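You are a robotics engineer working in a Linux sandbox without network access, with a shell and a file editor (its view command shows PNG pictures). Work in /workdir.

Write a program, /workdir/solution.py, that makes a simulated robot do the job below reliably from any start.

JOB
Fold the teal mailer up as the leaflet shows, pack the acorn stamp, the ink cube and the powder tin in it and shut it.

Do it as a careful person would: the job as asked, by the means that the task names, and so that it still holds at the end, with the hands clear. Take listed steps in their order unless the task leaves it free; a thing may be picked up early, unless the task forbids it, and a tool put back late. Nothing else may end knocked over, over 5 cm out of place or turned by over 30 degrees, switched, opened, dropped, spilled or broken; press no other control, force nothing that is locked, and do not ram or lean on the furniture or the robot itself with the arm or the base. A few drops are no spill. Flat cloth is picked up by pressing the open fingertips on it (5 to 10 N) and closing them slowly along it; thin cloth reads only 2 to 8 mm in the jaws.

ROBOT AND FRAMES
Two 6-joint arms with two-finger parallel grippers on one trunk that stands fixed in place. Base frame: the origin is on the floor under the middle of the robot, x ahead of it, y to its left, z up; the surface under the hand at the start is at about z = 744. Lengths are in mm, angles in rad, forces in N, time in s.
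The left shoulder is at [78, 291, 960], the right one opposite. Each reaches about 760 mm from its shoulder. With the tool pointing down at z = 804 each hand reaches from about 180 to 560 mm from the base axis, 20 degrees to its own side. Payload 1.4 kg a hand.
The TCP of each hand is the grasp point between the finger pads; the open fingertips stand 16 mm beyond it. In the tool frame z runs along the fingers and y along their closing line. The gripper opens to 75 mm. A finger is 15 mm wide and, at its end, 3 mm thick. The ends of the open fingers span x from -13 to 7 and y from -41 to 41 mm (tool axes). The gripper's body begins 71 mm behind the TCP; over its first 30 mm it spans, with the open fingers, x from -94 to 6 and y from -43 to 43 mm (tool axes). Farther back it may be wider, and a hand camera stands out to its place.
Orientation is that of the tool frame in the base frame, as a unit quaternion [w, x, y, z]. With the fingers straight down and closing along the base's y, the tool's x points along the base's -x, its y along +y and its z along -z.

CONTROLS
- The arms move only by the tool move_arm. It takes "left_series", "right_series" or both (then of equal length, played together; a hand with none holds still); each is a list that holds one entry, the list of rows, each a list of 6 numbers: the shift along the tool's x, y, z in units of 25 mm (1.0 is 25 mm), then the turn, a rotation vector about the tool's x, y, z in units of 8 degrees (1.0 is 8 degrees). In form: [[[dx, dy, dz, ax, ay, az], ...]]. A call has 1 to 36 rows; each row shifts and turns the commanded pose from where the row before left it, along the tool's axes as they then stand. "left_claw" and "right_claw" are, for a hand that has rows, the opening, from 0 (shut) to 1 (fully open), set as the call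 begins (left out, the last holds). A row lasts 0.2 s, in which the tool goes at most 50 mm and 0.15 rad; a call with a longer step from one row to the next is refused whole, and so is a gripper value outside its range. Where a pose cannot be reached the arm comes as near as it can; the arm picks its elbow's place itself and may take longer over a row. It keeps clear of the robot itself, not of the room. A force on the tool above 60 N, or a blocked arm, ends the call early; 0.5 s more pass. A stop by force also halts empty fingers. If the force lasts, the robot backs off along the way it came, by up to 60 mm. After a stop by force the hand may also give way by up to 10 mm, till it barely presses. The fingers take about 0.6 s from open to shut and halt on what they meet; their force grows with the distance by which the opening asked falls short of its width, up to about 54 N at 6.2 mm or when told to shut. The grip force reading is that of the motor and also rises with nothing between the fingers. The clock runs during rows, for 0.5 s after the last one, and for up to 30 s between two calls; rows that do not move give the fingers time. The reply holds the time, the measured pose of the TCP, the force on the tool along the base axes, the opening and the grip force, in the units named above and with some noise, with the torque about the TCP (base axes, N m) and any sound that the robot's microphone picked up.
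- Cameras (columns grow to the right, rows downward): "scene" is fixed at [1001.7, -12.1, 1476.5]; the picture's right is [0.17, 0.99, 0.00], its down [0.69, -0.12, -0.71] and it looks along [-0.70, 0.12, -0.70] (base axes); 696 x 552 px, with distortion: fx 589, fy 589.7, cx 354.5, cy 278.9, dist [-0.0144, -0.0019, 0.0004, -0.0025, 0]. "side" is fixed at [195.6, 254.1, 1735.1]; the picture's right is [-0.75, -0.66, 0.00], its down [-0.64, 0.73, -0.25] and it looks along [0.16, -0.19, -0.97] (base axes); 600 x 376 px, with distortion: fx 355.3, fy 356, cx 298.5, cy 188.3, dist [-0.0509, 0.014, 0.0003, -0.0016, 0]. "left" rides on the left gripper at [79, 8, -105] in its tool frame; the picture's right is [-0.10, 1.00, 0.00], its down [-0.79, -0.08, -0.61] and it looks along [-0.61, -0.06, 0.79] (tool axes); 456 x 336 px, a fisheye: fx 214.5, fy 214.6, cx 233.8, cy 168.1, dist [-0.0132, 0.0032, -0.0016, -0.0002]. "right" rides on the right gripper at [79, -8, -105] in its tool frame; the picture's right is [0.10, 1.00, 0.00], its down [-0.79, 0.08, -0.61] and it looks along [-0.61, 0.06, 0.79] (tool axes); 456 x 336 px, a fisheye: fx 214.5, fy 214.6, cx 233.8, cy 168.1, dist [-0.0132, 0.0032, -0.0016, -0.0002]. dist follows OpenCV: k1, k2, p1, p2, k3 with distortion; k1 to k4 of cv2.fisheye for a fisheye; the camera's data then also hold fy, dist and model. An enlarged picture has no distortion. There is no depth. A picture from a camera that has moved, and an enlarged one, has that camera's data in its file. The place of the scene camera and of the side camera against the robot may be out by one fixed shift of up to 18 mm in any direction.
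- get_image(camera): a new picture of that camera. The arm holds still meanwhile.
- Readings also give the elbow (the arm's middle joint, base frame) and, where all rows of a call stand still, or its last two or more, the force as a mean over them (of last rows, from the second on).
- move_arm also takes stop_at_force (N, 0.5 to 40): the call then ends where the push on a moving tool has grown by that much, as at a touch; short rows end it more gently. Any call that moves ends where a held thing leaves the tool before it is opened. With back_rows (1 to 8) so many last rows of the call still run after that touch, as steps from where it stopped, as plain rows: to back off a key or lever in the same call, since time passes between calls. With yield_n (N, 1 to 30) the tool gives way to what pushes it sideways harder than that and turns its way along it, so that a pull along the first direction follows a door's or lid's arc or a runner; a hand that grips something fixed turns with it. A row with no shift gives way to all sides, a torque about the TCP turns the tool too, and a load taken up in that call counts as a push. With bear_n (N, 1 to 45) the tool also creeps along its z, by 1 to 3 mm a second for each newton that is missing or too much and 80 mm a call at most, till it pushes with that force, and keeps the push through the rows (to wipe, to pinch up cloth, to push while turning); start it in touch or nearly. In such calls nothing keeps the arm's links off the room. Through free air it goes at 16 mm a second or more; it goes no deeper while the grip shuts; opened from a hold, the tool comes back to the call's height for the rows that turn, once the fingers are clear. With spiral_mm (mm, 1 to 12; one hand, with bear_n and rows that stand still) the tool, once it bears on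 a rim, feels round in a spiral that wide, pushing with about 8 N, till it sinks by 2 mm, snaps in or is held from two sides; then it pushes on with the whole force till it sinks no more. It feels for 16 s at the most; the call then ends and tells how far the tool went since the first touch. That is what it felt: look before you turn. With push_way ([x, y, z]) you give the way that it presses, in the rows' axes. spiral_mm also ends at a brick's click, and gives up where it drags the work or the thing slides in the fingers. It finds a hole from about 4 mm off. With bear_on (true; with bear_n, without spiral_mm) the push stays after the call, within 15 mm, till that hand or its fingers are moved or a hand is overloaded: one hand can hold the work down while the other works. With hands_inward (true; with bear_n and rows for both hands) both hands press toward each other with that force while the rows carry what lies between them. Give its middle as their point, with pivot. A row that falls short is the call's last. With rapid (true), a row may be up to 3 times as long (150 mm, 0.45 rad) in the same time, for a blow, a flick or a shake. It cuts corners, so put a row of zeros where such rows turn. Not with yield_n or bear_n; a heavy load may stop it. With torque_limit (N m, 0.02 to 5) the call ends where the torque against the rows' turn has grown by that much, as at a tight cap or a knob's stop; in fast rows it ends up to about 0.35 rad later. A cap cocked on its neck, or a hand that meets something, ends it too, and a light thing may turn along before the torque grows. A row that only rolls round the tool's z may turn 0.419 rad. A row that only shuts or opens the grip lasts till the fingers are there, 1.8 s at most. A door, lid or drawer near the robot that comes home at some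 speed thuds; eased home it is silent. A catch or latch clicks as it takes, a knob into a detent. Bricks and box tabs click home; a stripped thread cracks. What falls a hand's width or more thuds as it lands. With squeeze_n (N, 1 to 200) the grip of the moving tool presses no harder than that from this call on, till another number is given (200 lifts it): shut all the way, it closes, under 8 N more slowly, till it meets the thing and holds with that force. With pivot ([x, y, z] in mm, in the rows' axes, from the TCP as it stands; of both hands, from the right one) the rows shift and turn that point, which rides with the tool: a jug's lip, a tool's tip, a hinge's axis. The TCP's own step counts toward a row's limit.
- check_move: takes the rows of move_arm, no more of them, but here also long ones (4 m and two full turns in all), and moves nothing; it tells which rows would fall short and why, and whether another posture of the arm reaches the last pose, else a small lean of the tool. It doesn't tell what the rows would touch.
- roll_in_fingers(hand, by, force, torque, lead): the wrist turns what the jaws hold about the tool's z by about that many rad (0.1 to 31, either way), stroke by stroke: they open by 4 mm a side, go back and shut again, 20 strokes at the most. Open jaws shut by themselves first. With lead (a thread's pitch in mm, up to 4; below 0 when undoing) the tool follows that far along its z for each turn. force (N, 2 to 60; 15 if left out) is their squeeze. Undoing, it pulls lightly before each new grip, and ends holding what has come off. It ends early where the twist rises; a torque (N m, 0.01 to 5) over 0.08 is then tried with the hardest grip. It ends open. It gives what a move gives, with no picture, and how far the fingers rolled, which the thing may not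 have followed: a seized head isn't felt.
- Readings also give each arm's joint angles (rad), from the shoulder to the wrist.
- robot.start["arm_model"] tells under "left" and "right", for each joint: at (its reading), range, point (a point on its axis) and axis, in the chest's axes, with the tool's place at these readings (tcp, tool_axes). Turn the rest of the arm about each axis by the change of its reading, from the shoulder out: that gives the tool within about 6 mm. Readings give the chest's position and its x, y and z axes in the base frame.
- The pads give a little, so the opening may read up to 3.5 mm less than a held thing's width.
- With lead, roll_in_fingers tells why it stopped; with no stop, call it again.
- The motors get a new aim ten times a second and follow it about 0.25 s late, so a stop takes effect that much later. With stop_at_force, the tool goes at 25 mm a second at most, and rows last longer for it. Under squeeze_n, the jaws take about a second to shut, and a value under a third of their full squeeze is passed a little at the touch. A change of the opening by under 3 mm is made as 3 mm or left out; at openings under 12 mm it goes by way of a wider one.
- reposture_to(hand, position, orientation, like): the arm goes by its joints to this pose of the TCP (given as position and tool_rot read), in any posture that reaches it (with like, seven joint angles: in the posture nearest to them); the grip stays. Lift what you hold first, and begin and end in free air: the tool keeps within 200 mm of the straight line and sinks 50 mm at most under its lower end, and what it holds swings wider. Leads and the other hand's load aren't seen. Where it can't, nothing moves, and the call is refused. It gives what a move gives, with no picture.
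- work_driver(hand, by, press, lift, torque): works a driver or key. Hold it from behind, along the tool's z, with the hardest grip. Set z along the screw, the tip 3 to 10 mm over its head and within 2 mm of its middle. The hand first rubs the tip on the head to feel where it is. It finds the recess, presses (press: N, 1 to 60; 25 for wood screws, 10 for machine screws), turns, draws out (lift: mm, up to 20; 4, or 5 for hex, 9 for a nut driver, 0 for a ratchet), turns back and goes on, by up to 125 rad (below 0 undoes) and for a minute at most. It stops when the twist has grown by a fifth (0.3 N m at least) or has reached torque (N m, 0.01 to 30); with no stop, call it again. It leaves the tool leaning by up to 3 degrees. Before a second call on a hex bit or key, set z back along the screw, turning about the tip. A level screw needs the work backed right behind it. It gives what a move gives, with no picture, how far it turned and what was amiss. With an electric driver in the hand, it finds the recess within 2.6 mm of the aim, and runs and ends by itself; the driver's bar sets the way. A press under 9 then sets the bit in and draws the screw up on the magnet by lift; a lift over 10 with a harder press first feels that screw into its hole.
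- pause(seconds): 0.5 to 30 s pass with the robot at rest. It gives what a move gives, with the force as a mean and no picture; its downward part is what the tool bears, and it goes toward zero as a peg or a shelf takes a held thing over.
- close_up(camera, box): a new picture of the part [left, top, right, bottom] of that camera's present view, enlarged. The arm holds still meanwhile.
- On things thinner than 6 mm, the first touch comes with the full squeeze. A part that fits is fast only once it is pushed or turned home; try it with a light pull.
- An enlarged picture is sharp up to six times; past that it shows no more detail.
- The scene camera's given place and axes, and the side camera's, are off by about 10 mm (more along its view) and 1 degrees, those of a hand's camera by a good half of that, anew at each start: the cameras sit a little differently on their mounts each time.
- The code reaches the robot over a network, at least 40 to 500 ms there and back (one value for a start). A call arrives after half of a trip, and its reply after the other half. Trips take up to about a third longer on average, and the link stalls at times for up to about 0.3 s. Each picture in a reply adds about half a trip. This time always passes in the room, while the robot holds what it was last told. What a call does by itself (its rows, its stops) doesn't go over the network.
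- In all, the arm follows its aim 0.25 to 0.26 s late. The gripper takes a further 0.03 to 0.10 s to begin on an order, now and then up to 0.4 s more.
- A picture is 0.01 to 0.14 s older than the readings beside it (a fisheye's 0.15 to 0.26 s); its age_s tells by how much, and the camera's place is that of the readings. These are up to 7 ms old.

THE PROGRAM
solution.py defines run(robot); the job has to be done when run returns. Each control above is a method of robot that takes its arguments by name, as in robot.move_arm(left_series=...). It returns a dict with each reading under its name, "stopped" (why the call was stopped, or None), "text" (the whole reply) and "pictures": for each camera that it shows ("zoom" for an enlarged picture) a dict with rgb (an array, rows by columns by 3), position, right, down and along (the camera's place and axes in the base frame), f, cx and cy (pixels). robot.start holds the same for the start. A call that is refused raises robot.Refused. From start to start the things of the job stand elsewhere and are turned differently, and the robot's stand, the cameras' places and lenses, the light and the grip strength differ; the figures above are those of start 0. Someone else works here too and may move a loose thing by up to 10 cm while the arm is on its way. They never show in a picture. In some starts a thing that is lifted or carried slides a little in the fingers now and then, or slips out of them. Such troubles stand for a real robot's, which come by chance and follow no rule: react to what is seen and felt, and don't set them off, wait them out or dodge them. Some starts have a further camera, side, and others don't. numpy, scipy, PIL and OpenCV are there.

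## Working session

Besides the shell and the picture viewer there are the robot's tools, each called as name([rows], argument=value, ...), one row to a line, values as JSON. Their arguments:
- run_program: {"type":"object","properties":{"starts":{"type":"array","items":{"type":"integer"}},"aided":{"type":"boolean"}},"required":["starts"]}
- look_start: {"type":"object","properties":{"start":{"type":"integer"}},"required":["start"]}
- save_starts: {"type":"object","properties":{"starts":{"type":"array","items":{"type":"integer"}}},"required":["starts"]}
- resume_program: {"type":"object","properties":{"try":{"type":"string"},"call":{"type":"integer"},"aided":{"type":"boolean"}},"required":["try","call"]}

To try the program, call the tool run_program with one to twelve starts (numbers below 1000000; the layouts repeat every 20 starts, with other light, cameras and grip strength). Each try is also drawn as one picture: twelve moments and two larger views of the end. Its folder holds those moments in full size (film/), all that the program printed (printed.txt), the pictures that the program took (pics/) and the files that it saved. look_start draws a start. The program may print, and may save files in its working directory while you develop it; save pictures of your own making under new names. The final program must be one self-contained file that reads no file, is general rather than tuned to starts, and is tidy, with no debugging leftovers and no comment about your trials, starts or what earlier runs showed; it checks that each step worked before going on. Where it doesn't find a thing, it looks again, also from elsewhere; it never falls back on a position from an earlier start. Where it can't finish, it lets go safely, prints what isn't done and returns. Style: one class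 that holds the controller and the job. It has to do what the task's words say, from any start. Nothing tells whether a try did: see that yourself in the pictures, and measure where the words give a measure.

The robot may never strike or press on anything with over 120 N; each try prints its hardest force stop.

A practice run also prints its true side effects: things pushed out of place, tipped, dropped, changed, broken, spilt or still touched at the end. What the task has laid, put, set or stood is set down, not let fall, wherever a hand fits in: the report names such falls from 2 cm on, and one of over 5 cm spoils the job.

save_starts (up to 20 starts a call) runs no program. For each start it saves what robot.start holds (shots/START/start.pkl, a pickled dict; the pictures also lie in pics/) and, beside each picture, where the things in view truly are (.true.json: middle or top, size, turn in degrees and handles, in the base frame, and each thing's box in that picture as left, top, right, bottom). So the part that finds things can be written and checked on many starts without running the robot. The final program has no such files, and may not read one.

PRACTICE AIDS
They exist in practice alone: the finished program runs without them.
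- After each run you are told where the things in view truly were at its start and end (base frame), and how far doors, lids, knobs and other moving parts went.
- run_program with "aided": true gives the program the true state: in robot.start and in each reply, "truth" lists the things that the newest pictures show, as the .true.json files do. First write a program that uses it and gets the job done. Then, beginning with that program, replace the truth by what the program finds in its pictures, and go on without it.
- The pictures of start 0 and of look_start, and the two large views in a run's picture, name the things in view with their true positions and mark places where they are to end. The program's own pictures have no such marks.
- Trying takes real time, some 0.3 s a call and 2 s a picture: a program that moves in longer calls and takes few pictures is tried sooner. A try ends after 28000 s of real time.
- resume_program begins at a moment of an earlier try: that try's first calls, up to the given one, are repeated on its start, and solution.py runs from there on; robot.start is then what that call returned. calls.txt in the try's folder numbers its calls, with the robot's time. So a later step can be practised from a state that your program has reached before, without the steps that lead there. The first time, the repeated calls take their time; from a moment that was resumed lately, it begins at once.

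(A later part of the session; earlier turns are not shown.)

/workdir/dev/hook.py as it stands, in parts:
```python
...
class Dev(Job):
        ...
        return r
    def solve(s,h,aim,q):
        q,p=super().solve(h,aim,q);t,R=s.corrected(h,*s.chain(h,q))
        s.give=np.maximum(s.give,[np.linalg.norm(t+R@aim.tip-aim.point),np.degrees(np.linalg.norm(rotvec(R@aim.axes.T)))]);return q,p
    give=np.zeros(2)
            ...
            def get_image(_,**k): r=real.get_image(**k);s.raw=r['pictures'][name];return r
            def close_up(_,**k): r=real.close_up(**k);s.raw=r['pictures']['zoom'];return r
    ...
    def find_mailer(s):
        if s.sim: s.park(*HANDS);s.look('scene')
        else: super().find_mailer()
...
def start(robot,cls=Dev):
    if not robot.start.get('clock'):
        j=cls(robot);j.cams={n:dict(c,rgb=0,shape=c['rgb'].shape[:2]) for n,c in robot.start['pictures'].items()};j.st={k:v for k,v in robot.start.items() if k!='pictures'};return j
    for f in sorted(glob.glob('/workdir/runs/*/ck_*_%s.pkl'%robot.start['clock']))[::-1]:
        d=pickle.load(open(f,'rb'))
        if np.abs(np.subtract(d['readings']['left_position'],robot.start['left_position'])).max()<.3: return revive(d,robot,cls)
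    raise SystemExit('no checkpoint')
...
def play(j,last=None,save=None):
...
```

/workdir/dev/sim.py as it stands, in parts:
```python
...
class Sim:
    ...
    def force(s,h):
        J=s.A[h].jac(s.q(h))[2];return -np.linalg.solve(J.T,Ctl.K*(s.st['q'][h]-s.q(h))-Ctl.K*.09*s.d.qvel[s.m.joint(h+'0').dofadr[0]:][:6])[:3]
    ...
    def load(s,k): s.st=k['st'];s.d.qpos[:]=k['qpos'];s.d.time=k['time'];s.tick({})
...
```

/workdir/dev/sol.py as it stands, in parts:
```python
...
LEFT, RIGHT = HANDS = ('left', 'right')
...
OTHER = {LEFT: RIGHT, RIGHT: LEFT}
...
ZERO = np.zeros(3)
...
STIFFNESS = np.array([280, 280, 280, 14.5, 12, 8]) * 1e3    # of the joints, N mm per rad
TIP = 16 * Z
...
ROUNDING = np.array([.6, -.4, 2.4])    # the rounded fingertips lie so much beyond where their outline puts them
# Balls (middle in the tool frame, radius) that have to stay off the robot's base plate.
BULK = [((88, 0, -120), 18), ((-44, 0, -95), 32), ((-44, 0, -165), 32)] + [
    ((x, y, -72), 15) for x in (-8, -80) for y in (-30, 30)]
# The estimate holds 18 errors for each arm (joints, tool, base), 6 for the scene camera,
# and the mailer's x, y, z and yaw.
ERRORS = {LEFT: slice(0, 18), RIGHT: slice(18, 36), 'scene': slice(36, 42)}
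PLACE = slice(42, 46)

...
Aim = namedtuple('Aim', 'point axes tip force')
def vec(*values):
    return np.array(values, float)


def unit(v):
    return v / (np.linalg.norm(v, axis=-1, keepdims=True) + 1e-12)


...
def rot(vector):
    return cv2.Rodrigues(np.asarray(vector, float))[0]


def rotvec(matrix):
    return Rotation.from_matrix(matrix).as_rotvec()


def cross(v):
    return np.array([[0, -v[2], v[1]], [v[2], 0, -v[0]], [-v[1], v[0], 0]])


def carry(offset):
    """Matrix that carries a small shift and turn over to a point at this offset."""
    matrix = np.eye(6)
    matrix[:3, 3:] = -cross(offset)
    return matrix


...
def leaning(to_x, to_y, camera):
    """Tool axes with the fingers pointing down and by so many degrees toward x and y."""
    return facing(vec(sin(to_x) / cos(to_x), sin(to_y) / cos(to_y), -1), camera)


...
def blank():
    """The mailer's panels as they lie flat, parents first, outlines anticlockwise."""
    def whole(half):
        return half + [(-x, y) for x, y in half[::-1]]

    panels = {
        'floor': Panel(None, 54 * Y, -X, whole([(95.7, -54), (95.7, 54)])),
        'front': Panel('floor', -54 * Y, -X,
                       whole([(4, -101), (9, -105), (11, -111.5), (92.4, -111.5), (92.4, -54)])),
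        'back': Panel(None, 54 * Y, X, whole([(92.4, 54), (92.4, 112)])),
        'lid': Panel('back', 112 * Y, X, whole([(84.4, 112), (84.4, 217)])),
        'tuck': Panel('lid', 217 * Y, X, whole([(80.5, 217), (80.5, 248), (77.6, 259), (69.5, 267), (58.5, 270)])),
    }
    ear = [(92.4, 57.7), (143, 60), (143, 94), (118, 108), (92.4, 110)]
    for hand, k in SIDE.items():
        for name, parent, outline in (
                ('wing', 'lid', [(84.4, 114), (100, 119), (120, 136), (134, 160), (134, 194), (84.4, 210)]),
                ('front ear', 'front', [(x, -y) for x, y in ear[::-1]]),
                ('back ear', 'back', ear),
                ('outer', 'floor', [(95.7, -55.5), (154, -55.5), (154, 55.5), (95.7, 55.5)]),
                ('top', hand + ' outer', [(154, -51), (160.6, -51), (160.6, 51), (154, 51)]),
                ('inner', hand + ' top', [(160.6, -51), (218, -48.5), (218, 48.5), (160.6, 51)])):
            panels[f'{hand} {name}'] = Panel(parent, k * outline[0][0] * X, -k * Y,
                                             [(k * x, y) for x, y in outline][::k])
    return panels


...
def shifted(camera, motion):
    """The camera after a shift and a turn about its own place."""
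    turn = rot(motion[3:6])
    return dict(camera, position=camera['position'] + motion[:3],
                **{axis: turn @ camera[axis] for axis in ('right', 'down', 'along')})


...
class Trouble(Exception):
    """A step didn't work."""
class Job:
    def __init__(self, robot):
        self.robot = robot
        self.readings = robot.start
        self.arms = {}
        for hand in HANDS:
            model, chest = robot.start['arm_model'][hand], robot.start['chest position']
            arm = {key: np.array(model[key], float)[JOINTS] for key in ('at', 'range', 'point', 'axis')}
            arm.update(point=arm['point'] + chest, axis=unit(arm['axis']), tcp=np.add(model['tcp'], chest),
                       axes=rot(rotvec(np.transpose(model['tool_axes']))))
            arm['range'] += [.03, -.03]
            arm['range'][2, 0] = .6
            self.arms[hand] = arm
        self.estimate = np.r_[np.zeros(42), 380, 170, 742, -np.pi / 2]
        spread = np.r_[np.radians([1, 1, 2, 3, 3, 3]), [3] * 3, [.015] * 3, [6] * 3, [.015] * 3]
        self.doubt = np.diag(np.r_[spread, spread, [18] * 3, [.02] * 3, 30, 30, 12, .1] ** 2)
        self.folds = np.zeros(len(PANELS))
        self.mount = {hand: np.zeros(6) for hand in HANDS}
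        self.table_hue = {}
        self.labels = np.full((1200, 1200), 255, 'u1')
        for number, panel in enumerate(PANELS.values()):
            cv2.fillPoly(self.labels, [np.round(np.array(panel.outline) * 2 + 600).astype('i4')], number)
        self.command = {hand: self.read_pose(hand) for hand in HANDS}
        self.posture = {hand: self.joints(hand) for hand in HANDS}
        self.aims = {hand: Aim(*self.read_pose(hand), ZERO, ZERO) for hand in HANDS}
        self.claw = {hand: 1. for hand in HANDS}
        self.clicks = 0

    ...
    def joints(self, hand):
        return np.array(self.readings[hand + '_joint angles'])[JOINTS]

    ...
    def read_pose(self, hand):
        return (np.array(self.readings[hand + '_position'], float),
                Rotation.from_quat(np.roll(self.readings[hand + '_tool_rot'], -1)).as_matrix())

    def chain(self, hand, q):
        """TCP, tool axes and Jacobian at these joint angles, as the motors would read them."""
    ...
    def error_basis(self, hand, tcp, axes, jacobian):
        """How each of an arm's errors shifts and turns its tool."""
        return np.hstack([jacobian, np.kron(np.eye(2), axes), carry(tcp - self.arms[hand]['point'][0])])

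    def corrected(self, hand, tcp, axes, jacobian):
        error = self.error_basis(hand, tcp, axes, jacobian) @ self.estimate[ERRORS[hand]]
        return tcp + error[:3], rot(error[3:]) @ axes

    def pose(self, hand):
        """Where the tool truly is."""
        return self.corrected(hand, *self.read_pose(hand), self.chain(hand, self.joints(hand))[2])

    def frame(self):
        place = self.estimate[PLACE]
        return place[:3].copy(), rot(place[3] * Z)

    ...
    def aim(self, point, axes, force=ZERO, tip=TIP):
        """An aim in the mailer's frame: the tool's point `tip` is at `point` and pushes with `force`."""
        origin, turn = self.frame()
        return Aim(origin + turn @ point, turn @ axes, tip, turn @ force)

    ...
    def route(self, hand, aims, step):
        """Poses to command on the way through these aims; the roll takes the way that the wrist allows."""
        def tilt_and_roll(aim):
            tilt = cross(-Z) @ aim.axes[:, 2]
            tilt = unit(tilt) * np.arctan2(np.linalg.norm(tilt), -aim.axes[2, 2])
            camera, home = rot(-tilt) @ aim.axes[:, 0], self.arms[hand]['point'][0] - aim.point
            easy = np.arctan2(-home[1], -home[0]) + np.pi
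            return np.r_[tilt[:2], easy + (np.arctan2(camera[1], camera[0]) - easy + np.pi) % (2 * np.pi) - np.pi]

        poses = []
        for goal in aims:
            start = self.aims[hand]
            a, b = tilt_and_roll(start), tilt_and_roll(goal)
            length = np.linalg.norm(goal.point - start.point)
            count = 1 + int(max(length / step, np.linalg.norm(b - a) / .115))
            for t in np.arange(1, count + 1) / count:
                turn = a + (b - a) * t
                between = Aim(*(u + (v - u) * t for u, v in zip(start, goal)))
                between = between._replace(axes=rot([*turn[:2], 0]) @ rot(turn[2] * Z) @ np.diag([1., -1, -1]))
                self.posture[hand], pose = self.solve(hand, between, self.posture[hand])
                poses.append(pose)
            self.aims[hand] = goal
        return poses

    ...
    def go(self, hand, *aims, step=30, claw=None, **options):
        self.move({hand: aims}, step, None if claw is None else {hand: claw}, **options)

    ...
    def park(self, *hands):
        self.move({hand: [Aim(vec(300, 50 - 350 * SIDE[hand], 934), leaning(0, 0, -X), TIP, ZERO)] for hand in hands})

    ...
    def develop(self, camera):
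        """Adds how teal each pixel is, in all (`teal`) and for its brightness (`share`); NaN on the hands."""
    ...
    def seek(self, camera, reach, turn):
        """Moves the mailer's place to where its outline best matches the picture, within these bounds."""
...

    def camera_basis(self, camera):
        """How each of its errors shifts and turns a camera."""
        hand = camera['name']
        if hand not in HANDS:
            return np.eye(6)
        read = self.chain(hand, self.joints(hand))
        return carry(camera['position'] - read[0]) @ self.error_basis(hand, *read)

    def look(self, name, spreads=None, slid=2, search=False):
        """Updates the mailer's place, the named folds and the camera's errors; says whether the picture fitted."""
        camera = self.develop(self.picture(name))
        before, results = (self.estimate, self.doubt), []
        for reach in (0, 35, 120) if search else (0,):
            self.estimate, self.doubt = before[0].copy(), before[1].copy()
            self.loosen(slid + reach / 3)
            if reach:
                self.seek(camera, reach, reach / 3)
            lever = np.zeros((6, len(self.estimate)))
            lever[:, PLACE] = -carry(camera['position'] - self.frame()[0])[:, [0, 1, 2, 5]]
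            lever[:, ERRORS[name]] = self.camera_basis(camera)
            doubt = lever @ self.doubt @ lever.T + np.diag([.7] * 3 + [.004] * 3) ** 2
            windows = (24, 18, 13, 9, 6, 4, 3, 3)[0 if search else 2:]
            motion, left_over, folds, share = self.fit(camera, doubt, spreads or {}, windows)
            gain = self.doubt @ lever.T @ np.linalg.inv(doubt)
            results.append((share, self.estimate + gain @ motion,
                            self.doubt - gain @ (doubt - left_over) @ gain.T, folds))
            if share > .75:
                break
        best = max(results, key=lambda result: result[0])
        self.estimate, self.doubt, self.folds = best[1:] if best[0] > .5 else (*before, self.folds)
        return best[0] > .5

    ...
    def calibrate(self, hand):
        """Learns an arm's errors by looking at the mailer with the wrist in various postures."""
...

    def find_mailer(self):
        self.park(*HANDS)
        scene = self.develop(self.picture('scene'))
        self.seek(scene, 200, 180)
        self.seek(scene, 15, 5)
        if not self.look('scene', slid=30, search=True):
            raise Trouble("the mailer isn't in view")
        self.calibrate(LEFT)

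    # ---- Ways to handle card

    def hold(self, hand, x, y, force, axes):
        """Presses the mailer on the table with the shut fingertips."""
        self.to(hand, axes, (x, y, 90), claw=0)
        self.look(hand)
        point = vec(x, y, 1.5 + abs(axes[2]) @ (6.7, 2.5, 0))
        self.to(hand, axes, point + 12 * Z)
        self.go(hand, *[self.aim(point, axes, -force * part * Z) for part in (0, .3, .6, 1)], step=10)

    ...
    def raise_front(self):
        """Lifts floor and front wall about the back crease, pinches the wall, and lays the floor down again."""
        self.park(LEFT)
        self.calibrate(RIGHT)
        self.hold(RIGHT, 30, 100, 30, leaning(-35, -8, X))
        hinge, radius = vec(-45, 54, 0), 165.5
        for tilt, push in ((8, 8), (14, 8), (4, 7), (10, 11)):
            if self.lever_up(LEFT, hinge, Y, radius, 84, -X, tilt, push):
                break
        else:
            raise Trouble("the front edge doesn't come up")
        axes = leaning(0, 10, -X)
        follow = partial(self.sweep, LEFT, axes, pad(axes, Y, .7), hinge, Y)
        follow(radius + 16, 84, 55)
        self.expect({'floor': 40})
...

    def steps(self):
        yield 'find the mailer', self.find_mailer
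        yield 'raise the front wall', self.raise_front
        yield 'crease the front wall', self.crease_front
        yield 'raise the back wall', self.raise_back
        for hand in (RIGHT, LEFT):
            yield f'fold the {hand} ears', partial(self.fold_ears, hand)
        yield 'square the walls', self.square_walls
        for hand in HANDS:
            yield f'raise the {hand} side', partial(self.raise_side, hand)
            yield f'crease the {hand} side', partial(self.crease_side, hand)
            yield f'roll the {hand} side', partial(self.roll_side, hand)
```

View /workdir/v/a.png

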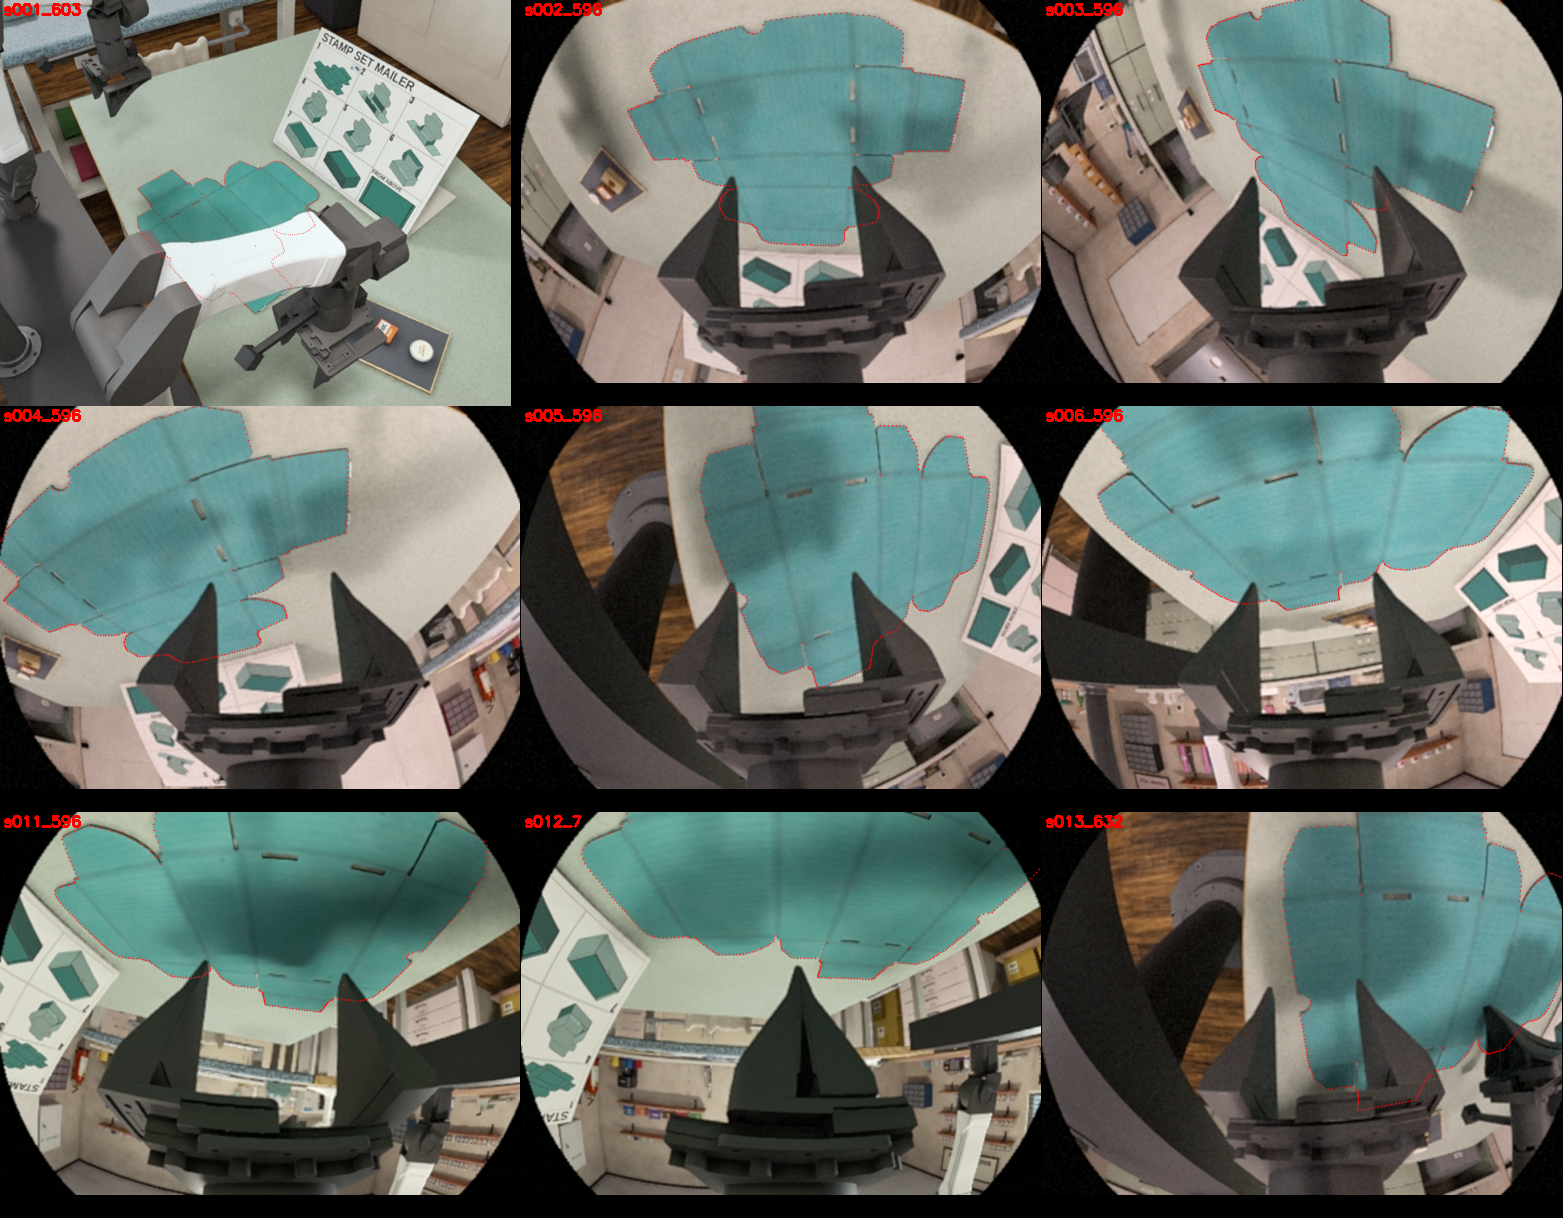

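```bash
cd /workdir/dev && cat > ed.py <<'E'
s=open('/workdir/dev/sol.py').read()
def rep(a,b,n=1):
    global s
    assert s.count(a)==n or (n==0 and s.count(a)),(s.count(a),a)
    s=s.replace(a,b)
def method(name,text):
    """replace a method (or add it before steps)"""
    global s
    import re
    m=re.search(r'    def %s\(.*?(?=\n    def |\n    # ----|\n\ndef |\Z)'%name,s,re.S)
    text=text.strip('\n')+'\n' if text else ''
    if m: s=s[:m.start()]+text+s[m.end()+(not text):]
    else: i=s.index('    def steps(');s=s[:i]+text+'\n'+s[i:]
def save(): open('/workdir/dev/sol.py','w').write(s)
E
python - <<'E'
from ed import *
rep('''# The estimate holds 18 errors for each arm (joints, tool, base), 6 for the scene camera,
# and the mailer's x, y, z and yaw.
ERRORS = {LEFT: slice(0, 18), RIGHT: slice(18, 36), 'scene': slice(36, 42)}
PLACE = slice(42, 46)''','''# The estimate holds 18 errors for each arm (joints, tool, base), then the mailer's x, y, z and yaw.
ERRORS = {LEFT: slice(0, 18), RIGHT: slice(18, 36)}
PLACE = slice(36, 40)''')
rep("np.zeros(42), 380","np.zeros(36), 380");rep("[18] * 3, [.02] * 3, ","")
method('picture','''
    def picture(self, hand, box=None):
        """A new picture of a hand's camera, whose place is corrected for its mount and for the arm's errors."""
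        if box is None:
            camera = self.robot.get_image(camera=hand)['pictures'][hand]
        else:
            camera = self.robot.close_up(camera=hand, box=box)['pictures']['zoom']
        (read, read_axes), (tcp, axes) = self.read_pose(hand), self.pose(hand)
        camera = shifted(dict(camera, name=hand), np.kron(np.eye(2), read_axes) @ self.mount[hand])
        place = tcp + axes @ read_axes.T @ (camera['position'] - read)
        return shifted(camera, np.r_[place - camera['position'], rotvec(axes @ read_axes.T)])
''')
method('camera_basis','')
rep("def look(self, name,","def look(self, hand,")
rep("camera = self.develop(self.picture(name))","camera, read = self.develop(self.picture(hand)), self.chain(hand, self.joints(hand))")
rep("lever[:, ERRORS[name]] = self.camera_basis(camera)","lever[:, ERRORS[hand]] = carry(camera['position'] - read[0]) @ self.error_basis(hand, *read)")
rep("the camera's errors; says","the arm's errors; says")
method('find_mailer','''
    def find_mailer(self):
        self.park(RIGHT)
        for x, y in ((390, 170), (340, 90), (430, 250)):
            self.go(LEFT, Aim(vec(x, y, 920), leaning(-10, 0, -X), TIP, ZERO), claw=1)
            self.estimate[PLACE][:2] = 380, 170
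            self.seek(self.develop(self.picture(LEFT)), 200, 180)
            if self.look(LEFT, slid=20, search=True):
                return self.calibrate(LEFT)
        raise Trouble("the mailer isn't in view")
''')
rep("((8, 8), (14, 8), (4, 7), (10, 11))","((3, 7), (7, 7), (0, 6), (5, 10))",2)
rep("vec(-45, 54, 0)","vec(-27, 54, 0)")
save()
E
sed -i "s/s.park(\*HANDS);s.look('scene')/s.park(*HANDS);s.look(LEFT)/" hook.py
cat > exp.py <<'E'
from hook import *
def run(robot): play(start(robot))
E
./s -t 1 | grep -E '!|GIVE|FAIL|OK'
```

```text
 650 GIVE 0 6 | 
 628 L -26 38 164 e 1 1 1 F -1 -6 7 g53 | bw=82 X=422 Y=126 Z=791 tilt=83 {!ARM6-2}
 663 L -24 29 139 e 3 1 0 F 0 -5 -1 g53 | fw=3 bw=79 X=418 Y=126 Z=790 tilt=80 {Lpad-/fw:4 !ARM6-2}
 673 R 30 101 35 e 0 1 -1 F -1 2 -1 g0 |  {!ARM4-2}
OK to 1 call 29 clock 60.9
```

run_program(starts=[34,54], aided=true)

```text
start 34: the program ran to its end; ended at 62 s after 39 calls; force stops 0; side effects: so mailer front is still touched; so mailer back is still touched; picture: runs/053_start34/film.png
truly, at the start (base frame, mm): teal mailer middle [374.0, 121.0, 737.0], turned -84.0 degrees; acorn stamp middle [485.0, -214.0, 753.0], turned 34.0 degrees; teal mailer inside top [378.0, 121.0, 738.0], turned -84.0 degrees; ink cube middle [522.0, -275.0, 751.0], turned 20.0 degrees; powder tin middle [549.0, -341.0, 752.0], turned 38.0 degrees; teal mailer right front ear middle [305.0, -3.0, 737.0], turned to -0.0 degrees (shut 90.0, open 0.0); teal mailer front wall middle [292.0, 112.0, 737.0], turned to 0.0 degrees (shut 90.0, open 0.0); teal mailer right outer wall middle [387.0, -3.0, 737.0], turned to -0.0 degrees (shut 90.0, open 0.0); teal mailer right wall top middle [390.0, -36.0, 737.0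], turned to 0.0 degrees (shut 90.0, open 0.0); teal mailer right inner wall middle [394.0, -67.0, 737.0], turned to 0.0 degrees (shut 90.0, open 0.0); teal mailer left front ear middle [280.0, 228.0, 737.0], turned to -0.0 degrees (shut 90.0, open 0.0); teal mailer right back ear middle [467.0, 14.0, 737.0], turned to 0.0 degrees (shut 90.0, open 0.0); teal mailer back wall middle [457.0, 130.0, 737.0], turned to -0.0 degrees (shut 90.0, open 0.0); teal mailer left outer wall middle [361.0, 245.0, 737.0], turned to -0.0 degrees (shut 90.0, open 0.0); teal mailer left wall top middle [357.0, 277.0, 737.0], turned to 0.0 degrees (shut 90.0, open 0.0); teal mailer left back ear middle [443.0, 245.0, 737.0], turned to 0.0 degrees (shut 90.0, open 0.0)
truly, at the end (base frame, mm): teal mailer middle [395.0, 124.0, 779.0], turned -85.0 degrees; acorn stamp middle [485.0, -214.0, 753.0], turned 34.0 degrees; teal mailer inside top [399.0, 125.0, 777.0], turned -85.0 degrees; ink cube middle [522.0, -275.0, 751.0], turned 20.0 degrees; powder tin middle [549.0, -341.0, 752.0], turned 38.0 degrees; teal mailer back wall middle [458.0, 130.0, 737.0], turned to 51.0 degrees (shut 90.0, open 0.0); teal mailer front wall middle [346.0, 120.0, 846.0], turned to 6.2 degrees (shut 90.0, open 0.0); teal mailer lid middle [539.0, 138.0, 737.0], turned to 0.5 degrees (shut 90.0, open 0.0); teal mailer right back ear middle [467.0, 14.0, 737.0], turned to 0.1 degrees (shut 90.0, open 0.0); teal mailer right lid wing middle [549.0, 32.0, 737.0], turned to 0.1 degrees (shut 90.0, open 0.0); teal mailer left front ear middle [336.0, 235.0, 845.0], turned to -0.0 degrees (shut 90.0, open 0.0); teal mailer right outer wall middle [408.0, 0.0, 780.0], turned to 1.8 degrees (shut 90.0, open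 0.0); teal mailer right wall top middle [411.0, -32.0, 781.0], turned to -0.0 degrees (shut 90.0, open 0.0); teal mailer right front ear middle [358.0, 4.0, 845.0], turned to 0.0 degrees (shut 90.0, open 0.0); teal mailer tuck flap middle [616.0, 145.0, 737.0], turned to -0.0 degrees (shut 90.0, open 0.0); teal mailer left outer wall middle [384.0, 249.0, 780.0], turned to 1.2 degrees (shut 90.0, open 0.0)
truly, parts that move: teal mailer right front ear turns from 90 (shut) to 0 (open) degrees: -0 at the start, -0 to -0 on the way, 0 at the end; teal mailer front wall turns from 90 (shut) to 0 (open) degrees: 0 at the start, 0 to 6.2 on the way, 6.2 at the end; teal mailer right outer wall turns from 90 (shut) to 0 (open) degrees: -0 at the start, -0 to 1.8 on the way, 1.8 at the end; teal mailer right wall top turns from 90 (shut) to 0 (open) degrees: 0 at the start, 0 to 0 on the way, -0 at the end; teal mailer right inner wall turns from 90 (shut) to 0 (open) degrees: 0 at the start, 0 to 0 on the way, -0 at the end; teal mailer left front ear turns from 90 (shut) to 0 (open) degrees: -0 at the start, -0 to -0 on the way, -0 at the end; teal mailer right back ear turns from 90 (shut) to 0 (open) degrees: 0 at the start, 0 to 0.1 on the way, 0.1 at the end; teal mailer back wall turns from 90 (shut) to 0 (open) degrees: -0 at the start, -0 to 51 on the way, 51 at the end
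 628#38 L -35 -43 138 e -8 -80 -25 F -1 -9 4 g54 | row=2 bw=51 X=395 Y=124 Z=779 tilt=51
FAILED 1 raise the front wall an arm fell short

start 54: the program ran to its end; ended at 57 s after 39 calls; force stops 0; side effects: so mailer front is still touched; so mailer back is still touched; picture: runs/053_start54/film.png
truly, at the start (base frame, mm): teal mailer middle [374.0, 121.0, 737.0], turned -84.0 degrees; acorn stamp middle [485.0, -214.0, 753.0], turned 34.0 degrees; teal mailer inside top [378.0, 121.0, 738.0], turned -84.0 degrees; ink cube middle [522.0, -275.0, 751.0], turned 20.0 degrees; powder tin middle [549.0, -341.0, 752.0], turned 38.0 degrees; teal mailer front wall middle [292.0, 112.0, 737.0], turned to 0.0 degrees (shut 90.0, open 0.0); teal mailer right front ear middle [305.0, -3.0, 737.0], turned to -0.0 degrees (shut 90.0, open 0.0); teal mailer right outer wall middle [387.0, -3.0, 737.0], turned to -0.0 degrees (shut 90.0, open 0.0); teal mailer right wall top middle [390.0, -36.0, 737.0], turned to 0.0 degrees (shut 90.0, open 0.0); teal mailer back wall middle [457.0, 130.0, 737.0], turned to -0.0 degrees (shut 90.0, open 0.0); teal mailer right back ear middle [467.0, 14.0, 737.0], turned to 0.0 degrees (shut 90.0, open 0.0); teal mailer right inner wall middle [394.0, -67.0, 737.0], turned to 0.0 degrees (shut 90.0, open 0.0); teal mailer left front ear middle [280.0, 228.0, 737.0], turned to -0.0 degrees (shut 90.0, open 0.0); teal mailer left outer wall middle [361.0, 245.0, 737.0], turned to -0.0 degrees (shut 90.0, open 0.0); teal mailer left wall top middle [357.0, 277.0, 737.0], turned to 0.0 degrees (shut 90.0, open 0.0); teal mailer left back ear middle [443.0, 245.0, 737.0], turned to 0.0 degrees (shut 90.0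, open 0.0)
truly, at the end (base frame, mm): teal mailer middle [404.0, 124.0, 785.0], turned -84.0 degrees; acorn stamp middle [485.0, -214.0, 753.0], turned 34.0 degrees; teal mailer inside top [407.0, 125.0, 783.0], turned -84.0 degrees; ink cube middle [522.0, -275.0, 751.0], turned 20.0 degrees; powder tin middle [549.0, -341.0, 752.0], turned 38.0 degrees; teal mailer back wall middle [457.0, 130.0, 737.0], turned to 63.1 degrees (shut 90.0, open 0.0); teal mailer front wall middle [370.0, 121.0, 861.0], turned to 6.1 degrees (shut 90.0, open 0.0); teal mailer lid middle [538.0, 138.0, 737.0], turned to 0.6 degrees (shut 90.0, open 0.0); teal mailer right back ear middle [467.0, 14.0, 737.0], turned to 0.2 degrees (shut 90.0, open 0.0); teal mailer right lid wing middle [549.0, 33.0, 737.0], turned to 0.1 degrees (shut 90.0, open 0.0); teal mailer left front ear middle [358.0, 236.0, 860.0], turned to -0.0 degrees (shut 90.0, open 0.0); teal mailer right outer wall middle [417.0, 0.0, 786.0], turned to 1.3 degrees (shut 90.0, open 0.0); teal mailer right wall top middle [421.0, -32.0, 786.0], turned to -0.0 degrees (shut 90.0, open 0.0); teal mailer tuck flap middle [615.0, 146.0, 737.0], turned to -0.0 degrees (shut 90.0, open 0.0); teal mailer right front ear middle [382.0, 5.0, 860.0], turned to 0.0 degrees (shut 90.0, open 0.0); teal mailer left outer wall middle [391.0, 249.0, 786.0], turned to 0.9 degrees (shut 90.0, open 0.0)
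truly, parts that move: teal mailer front wall turns from 90 (shut) to 0 (open) degrees: 0 at the start, 0 to 6.1 on the way, 6.1 at the end; teal mailer right front ear turns from 90 (shut) to 0 (open) degrees: -0 at the start, -0 to -0 on the way, 0 at the end; teal mailer right outer wall turns from 90 (shut) to 0 (open) degrees: -0 at the start, -0 to 1.3 on the way, 1.3 at the end; teal mailer right wall top turns from 90 (shut) to 0 (open) degrees: 0 at the start, 0 to 0 on the way, -0 at the end; teal mailer back wall turns from 90 (shut) to 0 (open) degrees: -0 at the start, -0 to 63.1 on the way, 63.1 at the end; teal mailer right back ear turns from 90 (shut) to 0 (open) degrees: 0 at the start, 0 to 0.2 on the way, 0.2 at the end; teal mailer right inner wall turns from 90 (shut) to 0 (open) degrees: 0 at the start, 0 to 0 on the way, -0 at the end; teal mailer left front ear turns from 90 (shut) to 0 (open) degrees: -0 at the start, -0 to -0 on the way, -0 at the end
 628#38 L -27 -10 150 e 0 -47 -13 F 1 -4 5 g53 | bw=63 X=404 Y=124 Z=785 tilt=63
FAILED 1 raise the front wall an arm fell short
```

```bash
cd /workdir && grep -h STOP runs/053*/out.txt | cut -c1-300; cat dev/col.py; sed -n 1,22p dev/dry.py; python - <<'E'
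import pickle,numpy as np
st=pickle.load(open('/workdir/shots/14/start.pkl','rb'))
for k,v in st['arm_model']['left'].items(): print(k,np.round(v,2).tolist() if not isinstance(v,(str,dict)) else v)
E
```

```text
  STOP 38 an arm fell short left hand out of reach, approached as far as the arm can: row 21 (row 21: the arm would meet the other arm; short by 3.0 mm and 0.0 rad)
  STOP 38 an arm fell short left hand out of reach, approached as far as the arm can: row 27 (row 27: the arm would meet the other arm; short by 5.0 mm and 0.0 rad)
import numpy as np
# link, end a, end b, radius a, radius b
CAP=[(0,(0,0,0),(264,0,0),40,40),(1,(0,0,0),(60,0,45),42,42),(1,(60,0,45),(256,0,0),42,44),(2,(0,0,0),(45,0,-70),34,32),(2,(0,0,-72),(72,0,-74),30,33),
 (3,(-44,0,-165),(-44,0,-95),32,32),(3,(-80,-30,-72),(-80,30,-72),15,15),(3,(-8,-30,-72),(-8,30,-72),15,15),(3,(-44,-30,-74),(-44,30,-74),15,15),
 (3,(-20,0,-125),(88,0,-120),8,18),(3,(0,39,14),(-12,45,-55),4,18),(3,(0,-39,14),(-12,-45,-55),4,18),(3,(0,39,14),(-75,45,-60),4,15),(3,(0,-39,14),(-75,-45,-60),4,15)]
def spheres(F,n=9,gap=75):
    t=np.linspace(0,1,n)[:,None];P=[];r=[]
    for i,(l,a,b,ra,rb) in enumerate(CAP):
        o,R=F[l];x=np.array(a)*(1-t)+np.array(b)*t
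        if i>=10: x[:,1]-=np.sign(x[:,1])*(75-gap)/2
        P.append(o+x@R.T);r.append(ra+(rb-ra)*t[:,0])
    return np.array(P),np.array(r)
def pairs(a,b):
    d=np.linalg.norm(a[0][:,None,:,None]-b[0][None,:,None,:],axis=-1)-a[1][:,None,:,None]-b[1][None,:,None,:]
    return d.min((2,3))
if __name__=='__main__':
    import pickle,collections
    D,B,OK=pickle.load(open('/workdir/v/col.pkl','rb'));g=collections.defaultdict(list)
    for F in D:
        d=pairs(spheres(F['left']),spheres(F['right']));g[tuple(sorted(map(int,np.unravel_index(d.argmin(),d.shape))))].append(round(d.min()))
    for k in sorted(g): print(k,sorted(g[k]))
    print('ok',sorted(round(pairs(spheres(F['left']),spheres(F['right'])).min()) for F in OK))
    from scipy.optimize import least_squares
    S=[spheres(list(F.values())[0]) for F in B]
    def res(v): return [(np.hypot(np.maximum(P[3:,:,0]-v[0],0),np.maximum(np.abs(P[3:,:,2]-v[1])-25,0))-r[3:]).min()-20 for P,r in S]
    v=least_squares(res,[130,860],loss='soft_l1',f_scale=3);print(v.x,np.sort(np.round(v.fun)))
"""offline kinematic dry run: dry.py x y yaw [stages]"""
import sys,io,contextlib,traceback
from lib import *
import col
def frames(A,q):
    p,R,P,X=A.fk(q,True)
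    X=X*np.sign([1,X[1]@np.cross([0,0,1],P[1]-P[0]),1,1,X[4]@(P[4]-P[3]),1])[:,None]
    fr=lambda o,a,b:(o,np.column_stack([unit(a),b,np.cross(unit(a),b)]))
    return [fr(P[1],P[2]-P[1],X[1]),fr(P[2],P[3]-P[2],X[1]),fr(P[3],X[4],X[1]),(p,R)]
class Fake:
    Refused=ValueError
    def __init__(s,x,y,yaw,z=737):
        s.start=pickle.load(open('/workdir/shots/14/start.pkl','rb'));s.z=z;s.warn=[]
        s.start['truth']=[dict(name='teal mailer',centre=[x,y,z],yaw=yaw,tilt=0)]+[dict(name=n,now=0) for n in ['front wall','back wall','lid','tuck flap']+[a+b for a in('left ','right ') for b in('lid wing','front ear','back ear','outer wall','wall top','inner wall')]]
        s.A={h:Arm(s.start['arm_model'][h],np.array(s.start['chest position'])) for h in H}
        s.P={h:(np.array(s.start[h+'_position']),quat(s.start[h+'_tool_rot'])) for h in H}
        s.q={h:s.A[h].at for h in H};s.g={h:75 for h in H}
    def rep(s,stop=None):
        r=dict(s.start,stopped=stop,text='')
        for h in H:
            r[h+'_position']=s.P[h][0]+[0,0,max(0,s.z-min((s.P[h][0]+s.P[h][1]@[0,y*s.g[h]/2,16])[2] for y in(-1,1)))];r[h+'_tool_rot']=np.roll(Rot.from_matrix(s.P[h][1]).as_quat(),1);r[h+'_joint angles']=np.insert(s.q[h],2,0);r[h+'_finger_gap']=s.g[h]
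        return r
at [0.61, 0.4, 0.0, 1.47, 1.27, 1.57, 0.61]
range [[-2.58, 3.02], [-1.54, 2.06], [0.0, 0.0], [0.03, 3.05], [-1.54, 1.54], [0.03, 3.11], [-2.06, 2.06]]
point [[60.0, 300.0, -40.9], [76.4, 288.5, 0.0], [76.4, 288.5, 0.0], [160.1, 230.0, 243.4], [366.5, 85.8, 228.5], [399.1, 63.1, 154.6], [366.8, 85.8, 119.2]]
axis [[0.0, 0.0, -1.0], [0.57, 0.82, 0.0], [0.0, 0.0, 0.0], [0.57, 0.82, 0.0], [0.57, 0.82, 0.0], [0.82, -0.57, 0.0], [-0.0, -0.0, 1.0]]Traceback (most recent call last):
  File "<stdin>", line 3, in <module>
    return _wrapfunc(a, 'round', decimals=decimals, out=out)
    return _wrapit(obj, method, *args, **kwds)
    result = getattr(arr, method)(*args, **kwds)
numpy._core._exceptions._UFuncOutputCastingError: Cannot cast ufunc 'multiply' output from dtype('float64') to dtype('bool') with casting rule 'same_kind'
```

```bash
cd /workdir/dev && python - <<'E'
from ed import *
rep('''# Balls (middle in the tool frame, radius) that have to stay off the robot's base plate.
BULK = [((88, 0, -120), 18), ((-44, 0, -95), 32), ((-44, 0, -165), 32)] + [
    ((x, y, -72), 15) for x in (-8, -80) for y in (-30, 30)]''','''# Balls that make up forearm, wrist and hand: how many joints move each, its middle in its link's frame, its radius.
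BULK = np.array([(3, x, 0, 59 - .23 * x, 43) for x in (60, 110, 160, 210, 256)]
                + [(4, x, 0, -73, 33) for x in (0, 36, 72)]
                + [(6, -44, 0, z, 32) for z in (-95, -130, -165)] + [(6, 88, 0, -120, 18), (6, 45, 0, -122, 14)]
                + [(6, x, y, -72, 15) for x in (-8, -44, -80) for y in (-30, 30)])''')
method('chain','''
    def links(self, hand, q):
        """A point on each joint's axis, these axes, the TCP and the tool's axes, as the motors would read them."""
        arm = self.arms[hand]
        turn, shift, points, axes = np.eye(3), ZERO, [], []
        for point, axis, angle in zip(arm['point'], arm['axis'], q - arm['at']):
            points.append(turn @ point + shift)
            axes.append(turn @ axis)
            turn = turn @ rot(axis * angle)
            shift = points[-1] - turn @ point
        return np.array(points), np.array(axes), turn @ arm['tcp'] + shift, turn @ arm['axes']

    def chain(self, hand, q):
        """TCP, tool axes and Jacobian at these joint angles."""
        points, axes, tcp, tool = self.links(hand, q)
        return tcp, tool, np.hstack([np.cross(axes, tcp - points), axes]).T

    def balls(self, hand, q):
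        """The middles of an arm's balls, and how each joint moves them."""
        points, axes, tcp, tool = self.links(hand, q)
        frames = {count: (points[count - 1], np.column_stack([x, axes[1], cross(x) @ axes[1]]))
                  for count, x in ((3, unit(points[3] - points[2])), (4, axes[4]))}
        frames[6] = tcp, tool
        middles = np.vstack([origin + BULK[BULK[:, 0] == count, 1:4] @ turn.T for count, (origin, turn) in frames.items()])
        return middles, np.cross(axes, middles[:, None] - points) * (np.arange(6) < BULK[:, :1])[..., None]
''')
method('solve','''
    def solve(self, hand, aim):
        """The pose to command for an aim, so that the soft joints give its force.

        The point is met; the tool's lean gives way to the joints' ends, the base plate and the other arm.
        """
        q, (low, high) = self.posture[hand], self.arms[hand]['range'].T
        others, radii = self.balls(OTHER[hand], self.wound[OTHER[hand]])[0], BULK[:, 4]
        for _ in range(25):
            read = self.chain(hand, q)
            tcp, axes = self.corrected(hand, *read)
            jacobian = carry(axes @ aim.tip) @ read[2]
            wound = q + aim.force @ jacobian[:3] / STIFFNESS
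            over = wound - np.clip(wound, low + .02, high - .02)
            middles, levers = self.balls(hand, wound)
            off_plate = np.maximum(middles - (130, 0, 840), 1) * (1, 0, 1)
            away = np.hstack([middles[:, None] - others, off_plate[:, None]])
            short = radii[:, None] + np.r_[radii + 24, 42] - np.linalg.norm(away, axis=2)
            near = np.nonzero(short > 0)
            rows = [jacobian[:3], 20 * jacobian[3:], 300 * np.diag(over != 0), 3 * np.eye(6),
                    np.einsum('nk,njk->nj', unit(away[near]), levers[near[0]])]
            misses = [aim.point - tcp - axes @ aim.tip, 20 * rotvec(aim.axes @ axes.T), -300 * over, np.zeros(6),
                      short[near]]
            step = np.linalg.lstsq(np.vstack(rows), np.concatenate(misses), rcond=None)[0]
            q = q + step * min(1, .2 / (abs(step).max() + 1e-9))
            if abs(step).max() < 1e-3:
                break
        self.posture[hand], self.wound[hand] = q, np.clip(wound, low, high)
        return self.links(hand, self.wound[hand])[2:]
''')
rep('''                self.posture[hand], pose = self.solve(hand, between, self.posture[hand])
                poses.append(pose)''','''                poses.append(self.solve(hand, between))''')
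rep("        self.aims = {","        self.wound = dict(self.posture)\n        self.aims = {")
rep("vec(-27, 54, 0)","vec(-30, 54, 0)")
rep("self.hold(RIGHT, 30, 100, 30, leaning(-35, -8, X))","self.hold(RIGHT, 35, 100, 30, leaning(-45, -8, X))")
save()
t=open('hook.py').read()
t=t.replace("def solve(s,h,aim,q):\n        q,p=super().solve(h,aim,q);","def solve(s,h,aim):\n        p=super().solve(h,aim);q=s.posture[h];").replace("return q,p","return p")
open('hook.py','w').write(t)
E
for p in 374,121,-84 380,215,-84; do ./s -p $p > /tmp/o_$p & done; wait;  grep -hE '!|GIVE|FAIL|OK|rror|real' /tmp/o_*| sed 's/ e [-0-9 ]* F/ F/'
```

```text
OK to 12 call 178 clock 343.2
real 35
 664 GIVE 0 11 | 
 664 GIVE 0 11 | 
 664 R 37 99 6 F 13 -6 57 g0 GIVE 4 10 |  {Rpad+/bw:32 Rpad-/bw:24 Rcam/table:2}
 687 R 35 100 7 F 4 -5 1 g0 GIVE 0 10 | X=397
 687 R 35 100 36 F -2 2 -1 g0 GIVE 0 10 | X=399
 688 GIVE 0 6 | 
 762 GIVE 0 7 | 
 764 GIVE 0 6 | 
 785 GIVE 0 11 | 
 787 GIVE 0 8 | 
 789 L -189 61 80 F -2 4 -1 g0 GIVE 0 11 | bw=86
 799 GIVE 0 7 | 
 819 R 145 -5 44 F 12 3 2 g3 GIVE 0 7 | row=6 rwt=65 riw=36 Y=214 {Rfin+/riwtab:13 Rfin-/riwtab:13}
 820 R 108 -3 96 F 5 5 -1 g4 GIVE 0 18 | rfe=86 rbe=84 row=70 rwt=24 riw=9 {lfe/low:0 rfe/row:1 rbe/row:0}
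 821 R 141 -3 80 F -5 2 0 g4 GIVE 0 13 | row=42 rwt=31 riw=18
OK to 12 call 178 clock 347.8
real 35
```

```bash
cd /workdir/dev && python - <<'E'
from ed import *
rep('''            away = np.hstack([middles[:, None] - others, off_plate[:, None]])
            short = radii[:, None] + np.r_[radii + 24, 42] - np.linalg.norm(away, axis=2)''','''            off_table = (middles + (q - wound) @ levers - self.frame()[0] + 100) * Z
            away = np.hstack([middles[:, None] - others, off_plate[:, None], off_table[:, None]])
            short = radii[:, None] + np.r_[radii + 24, 42, 112] - np.linalg.norm(away, axis=2)''')
rep("the base plate and the other arm.","the other arm, the base plate and the table.")
save()
E
for p in 374,121,-84 380,215,-84; do ./s -p $p -t 4 > /tmp/o_$p & done; wait;  grep -hE '!|GIVE|FAIL|OK|rror|real' /tmp/o_*| sed 's/ e [-0-9 ]* F/ F/'
```

```text
OK to 4 call 67 clock 146.3
real 17
 665 GIVE 0 11 | 
 665 GIVE 0 11 | 
 665 R 37 99 6 F 13 -7 56 g0 GIVE 4 11 |  {Rpad+/bw:31 Rpad-/bw:25}
 688 R 36 100 7 F 4 -5 1 g0 GIVE 0 10 | X=399
 688 GIVE 0 10 | 
 689 GIVE 0 6 | 
OK to 4 call 67 clock 151.1
real 17
```

```bash
cd /workdir/dev && sed -i 's/30, leaning(-45, -8, X))/30, leaning(-45, -8, X + .6 * Y))/' sol.py
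for p in 374,121,-84 380,215,-84 440,200,-90 290,110,-84; do ./s -p $p -t 1 > /tmp/o_$p ; echo $p;  grep -hE '!|GIVE|FAIL|OK|rror|pad./bw' /tmp/o_$p| sed 's/ e [-0-9 ]* F/ F/'; done
```

```text
374,121,-84
 665 R 37 99 5 F 0 -1 30 g0 |  {Rpad-/bw:26 Rpad+/bw:4}
OK to 1 call 29 clock 64.5
380,215,-84
 665 R 37 99 5 F -4 7 29 g0 |  {Rpad-/bw:33 Rpad+/bw:4}
OK to 1 call 29 clock 65.5
440,200,-90
 665 GIVE 0 9 | 
 665 GIVE 0 8 | 
 665 R 37 98 5 F -4 6 28 g0 GIVE 4 8 |  {Rpad-/bw:40 Rpad+/bw:5}
 688 R 35 100 7 F 4 -5 1 g0 GIVE 0 8 | X=459 yaw=-90
 688 R 35 100 36 F -2 2 -1 g0 GIVE 0 8 | Y=203
OK to 1 call 29 clock 66.3
290,110,-84
 665 R 37 99 5 F 0 -1 31 g0 |  {Rpad-/bw:27 Rpad+/bw:4}
 635 L -29 -121 44 F -1 -3 1 g52 GIVE 1 12 |  {!PLATE}
 637 L -28 -120 14 F 2 -3 23 g52 GIVE 5 17 |  {Lpad+/fw:28 !PLATE}
 638 L -30 -111 0 F 1 -4 5 g53 GIVE 1 17 |  {Lpad-/fw:3 !PLATE}
 643 L -31 -105 44 F 1 -8 -2 g53 | fw=4 bw=14 X=292 Z=750 tilt=14 {!PLATE}
 677 L -30 -121 60 F -1 2 2 g52 GIVE 3 11 |  {!PLATE}
 678 L -29 15 137 F 0 -8 -3 g53 | fw=13 bw=69 l=2 X=327 Y=115 Z=789 tilt=71 {Lpad-/fw:5 Rbody/fw:6 !PLATE}
 695 L -28 -62 31 F 0 -1 7 g4 GIVE 1 16 | fw=80 X=294
 696 L -30 -66 28 F 0 -1 1 g38 GIVE 1 16 | fw=59
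 698 L -29 -89 77 F 2 3 -1 g38 GIVE 3 17 |  {!PLATE}
OK to 1 call 29 clock 64.5
```

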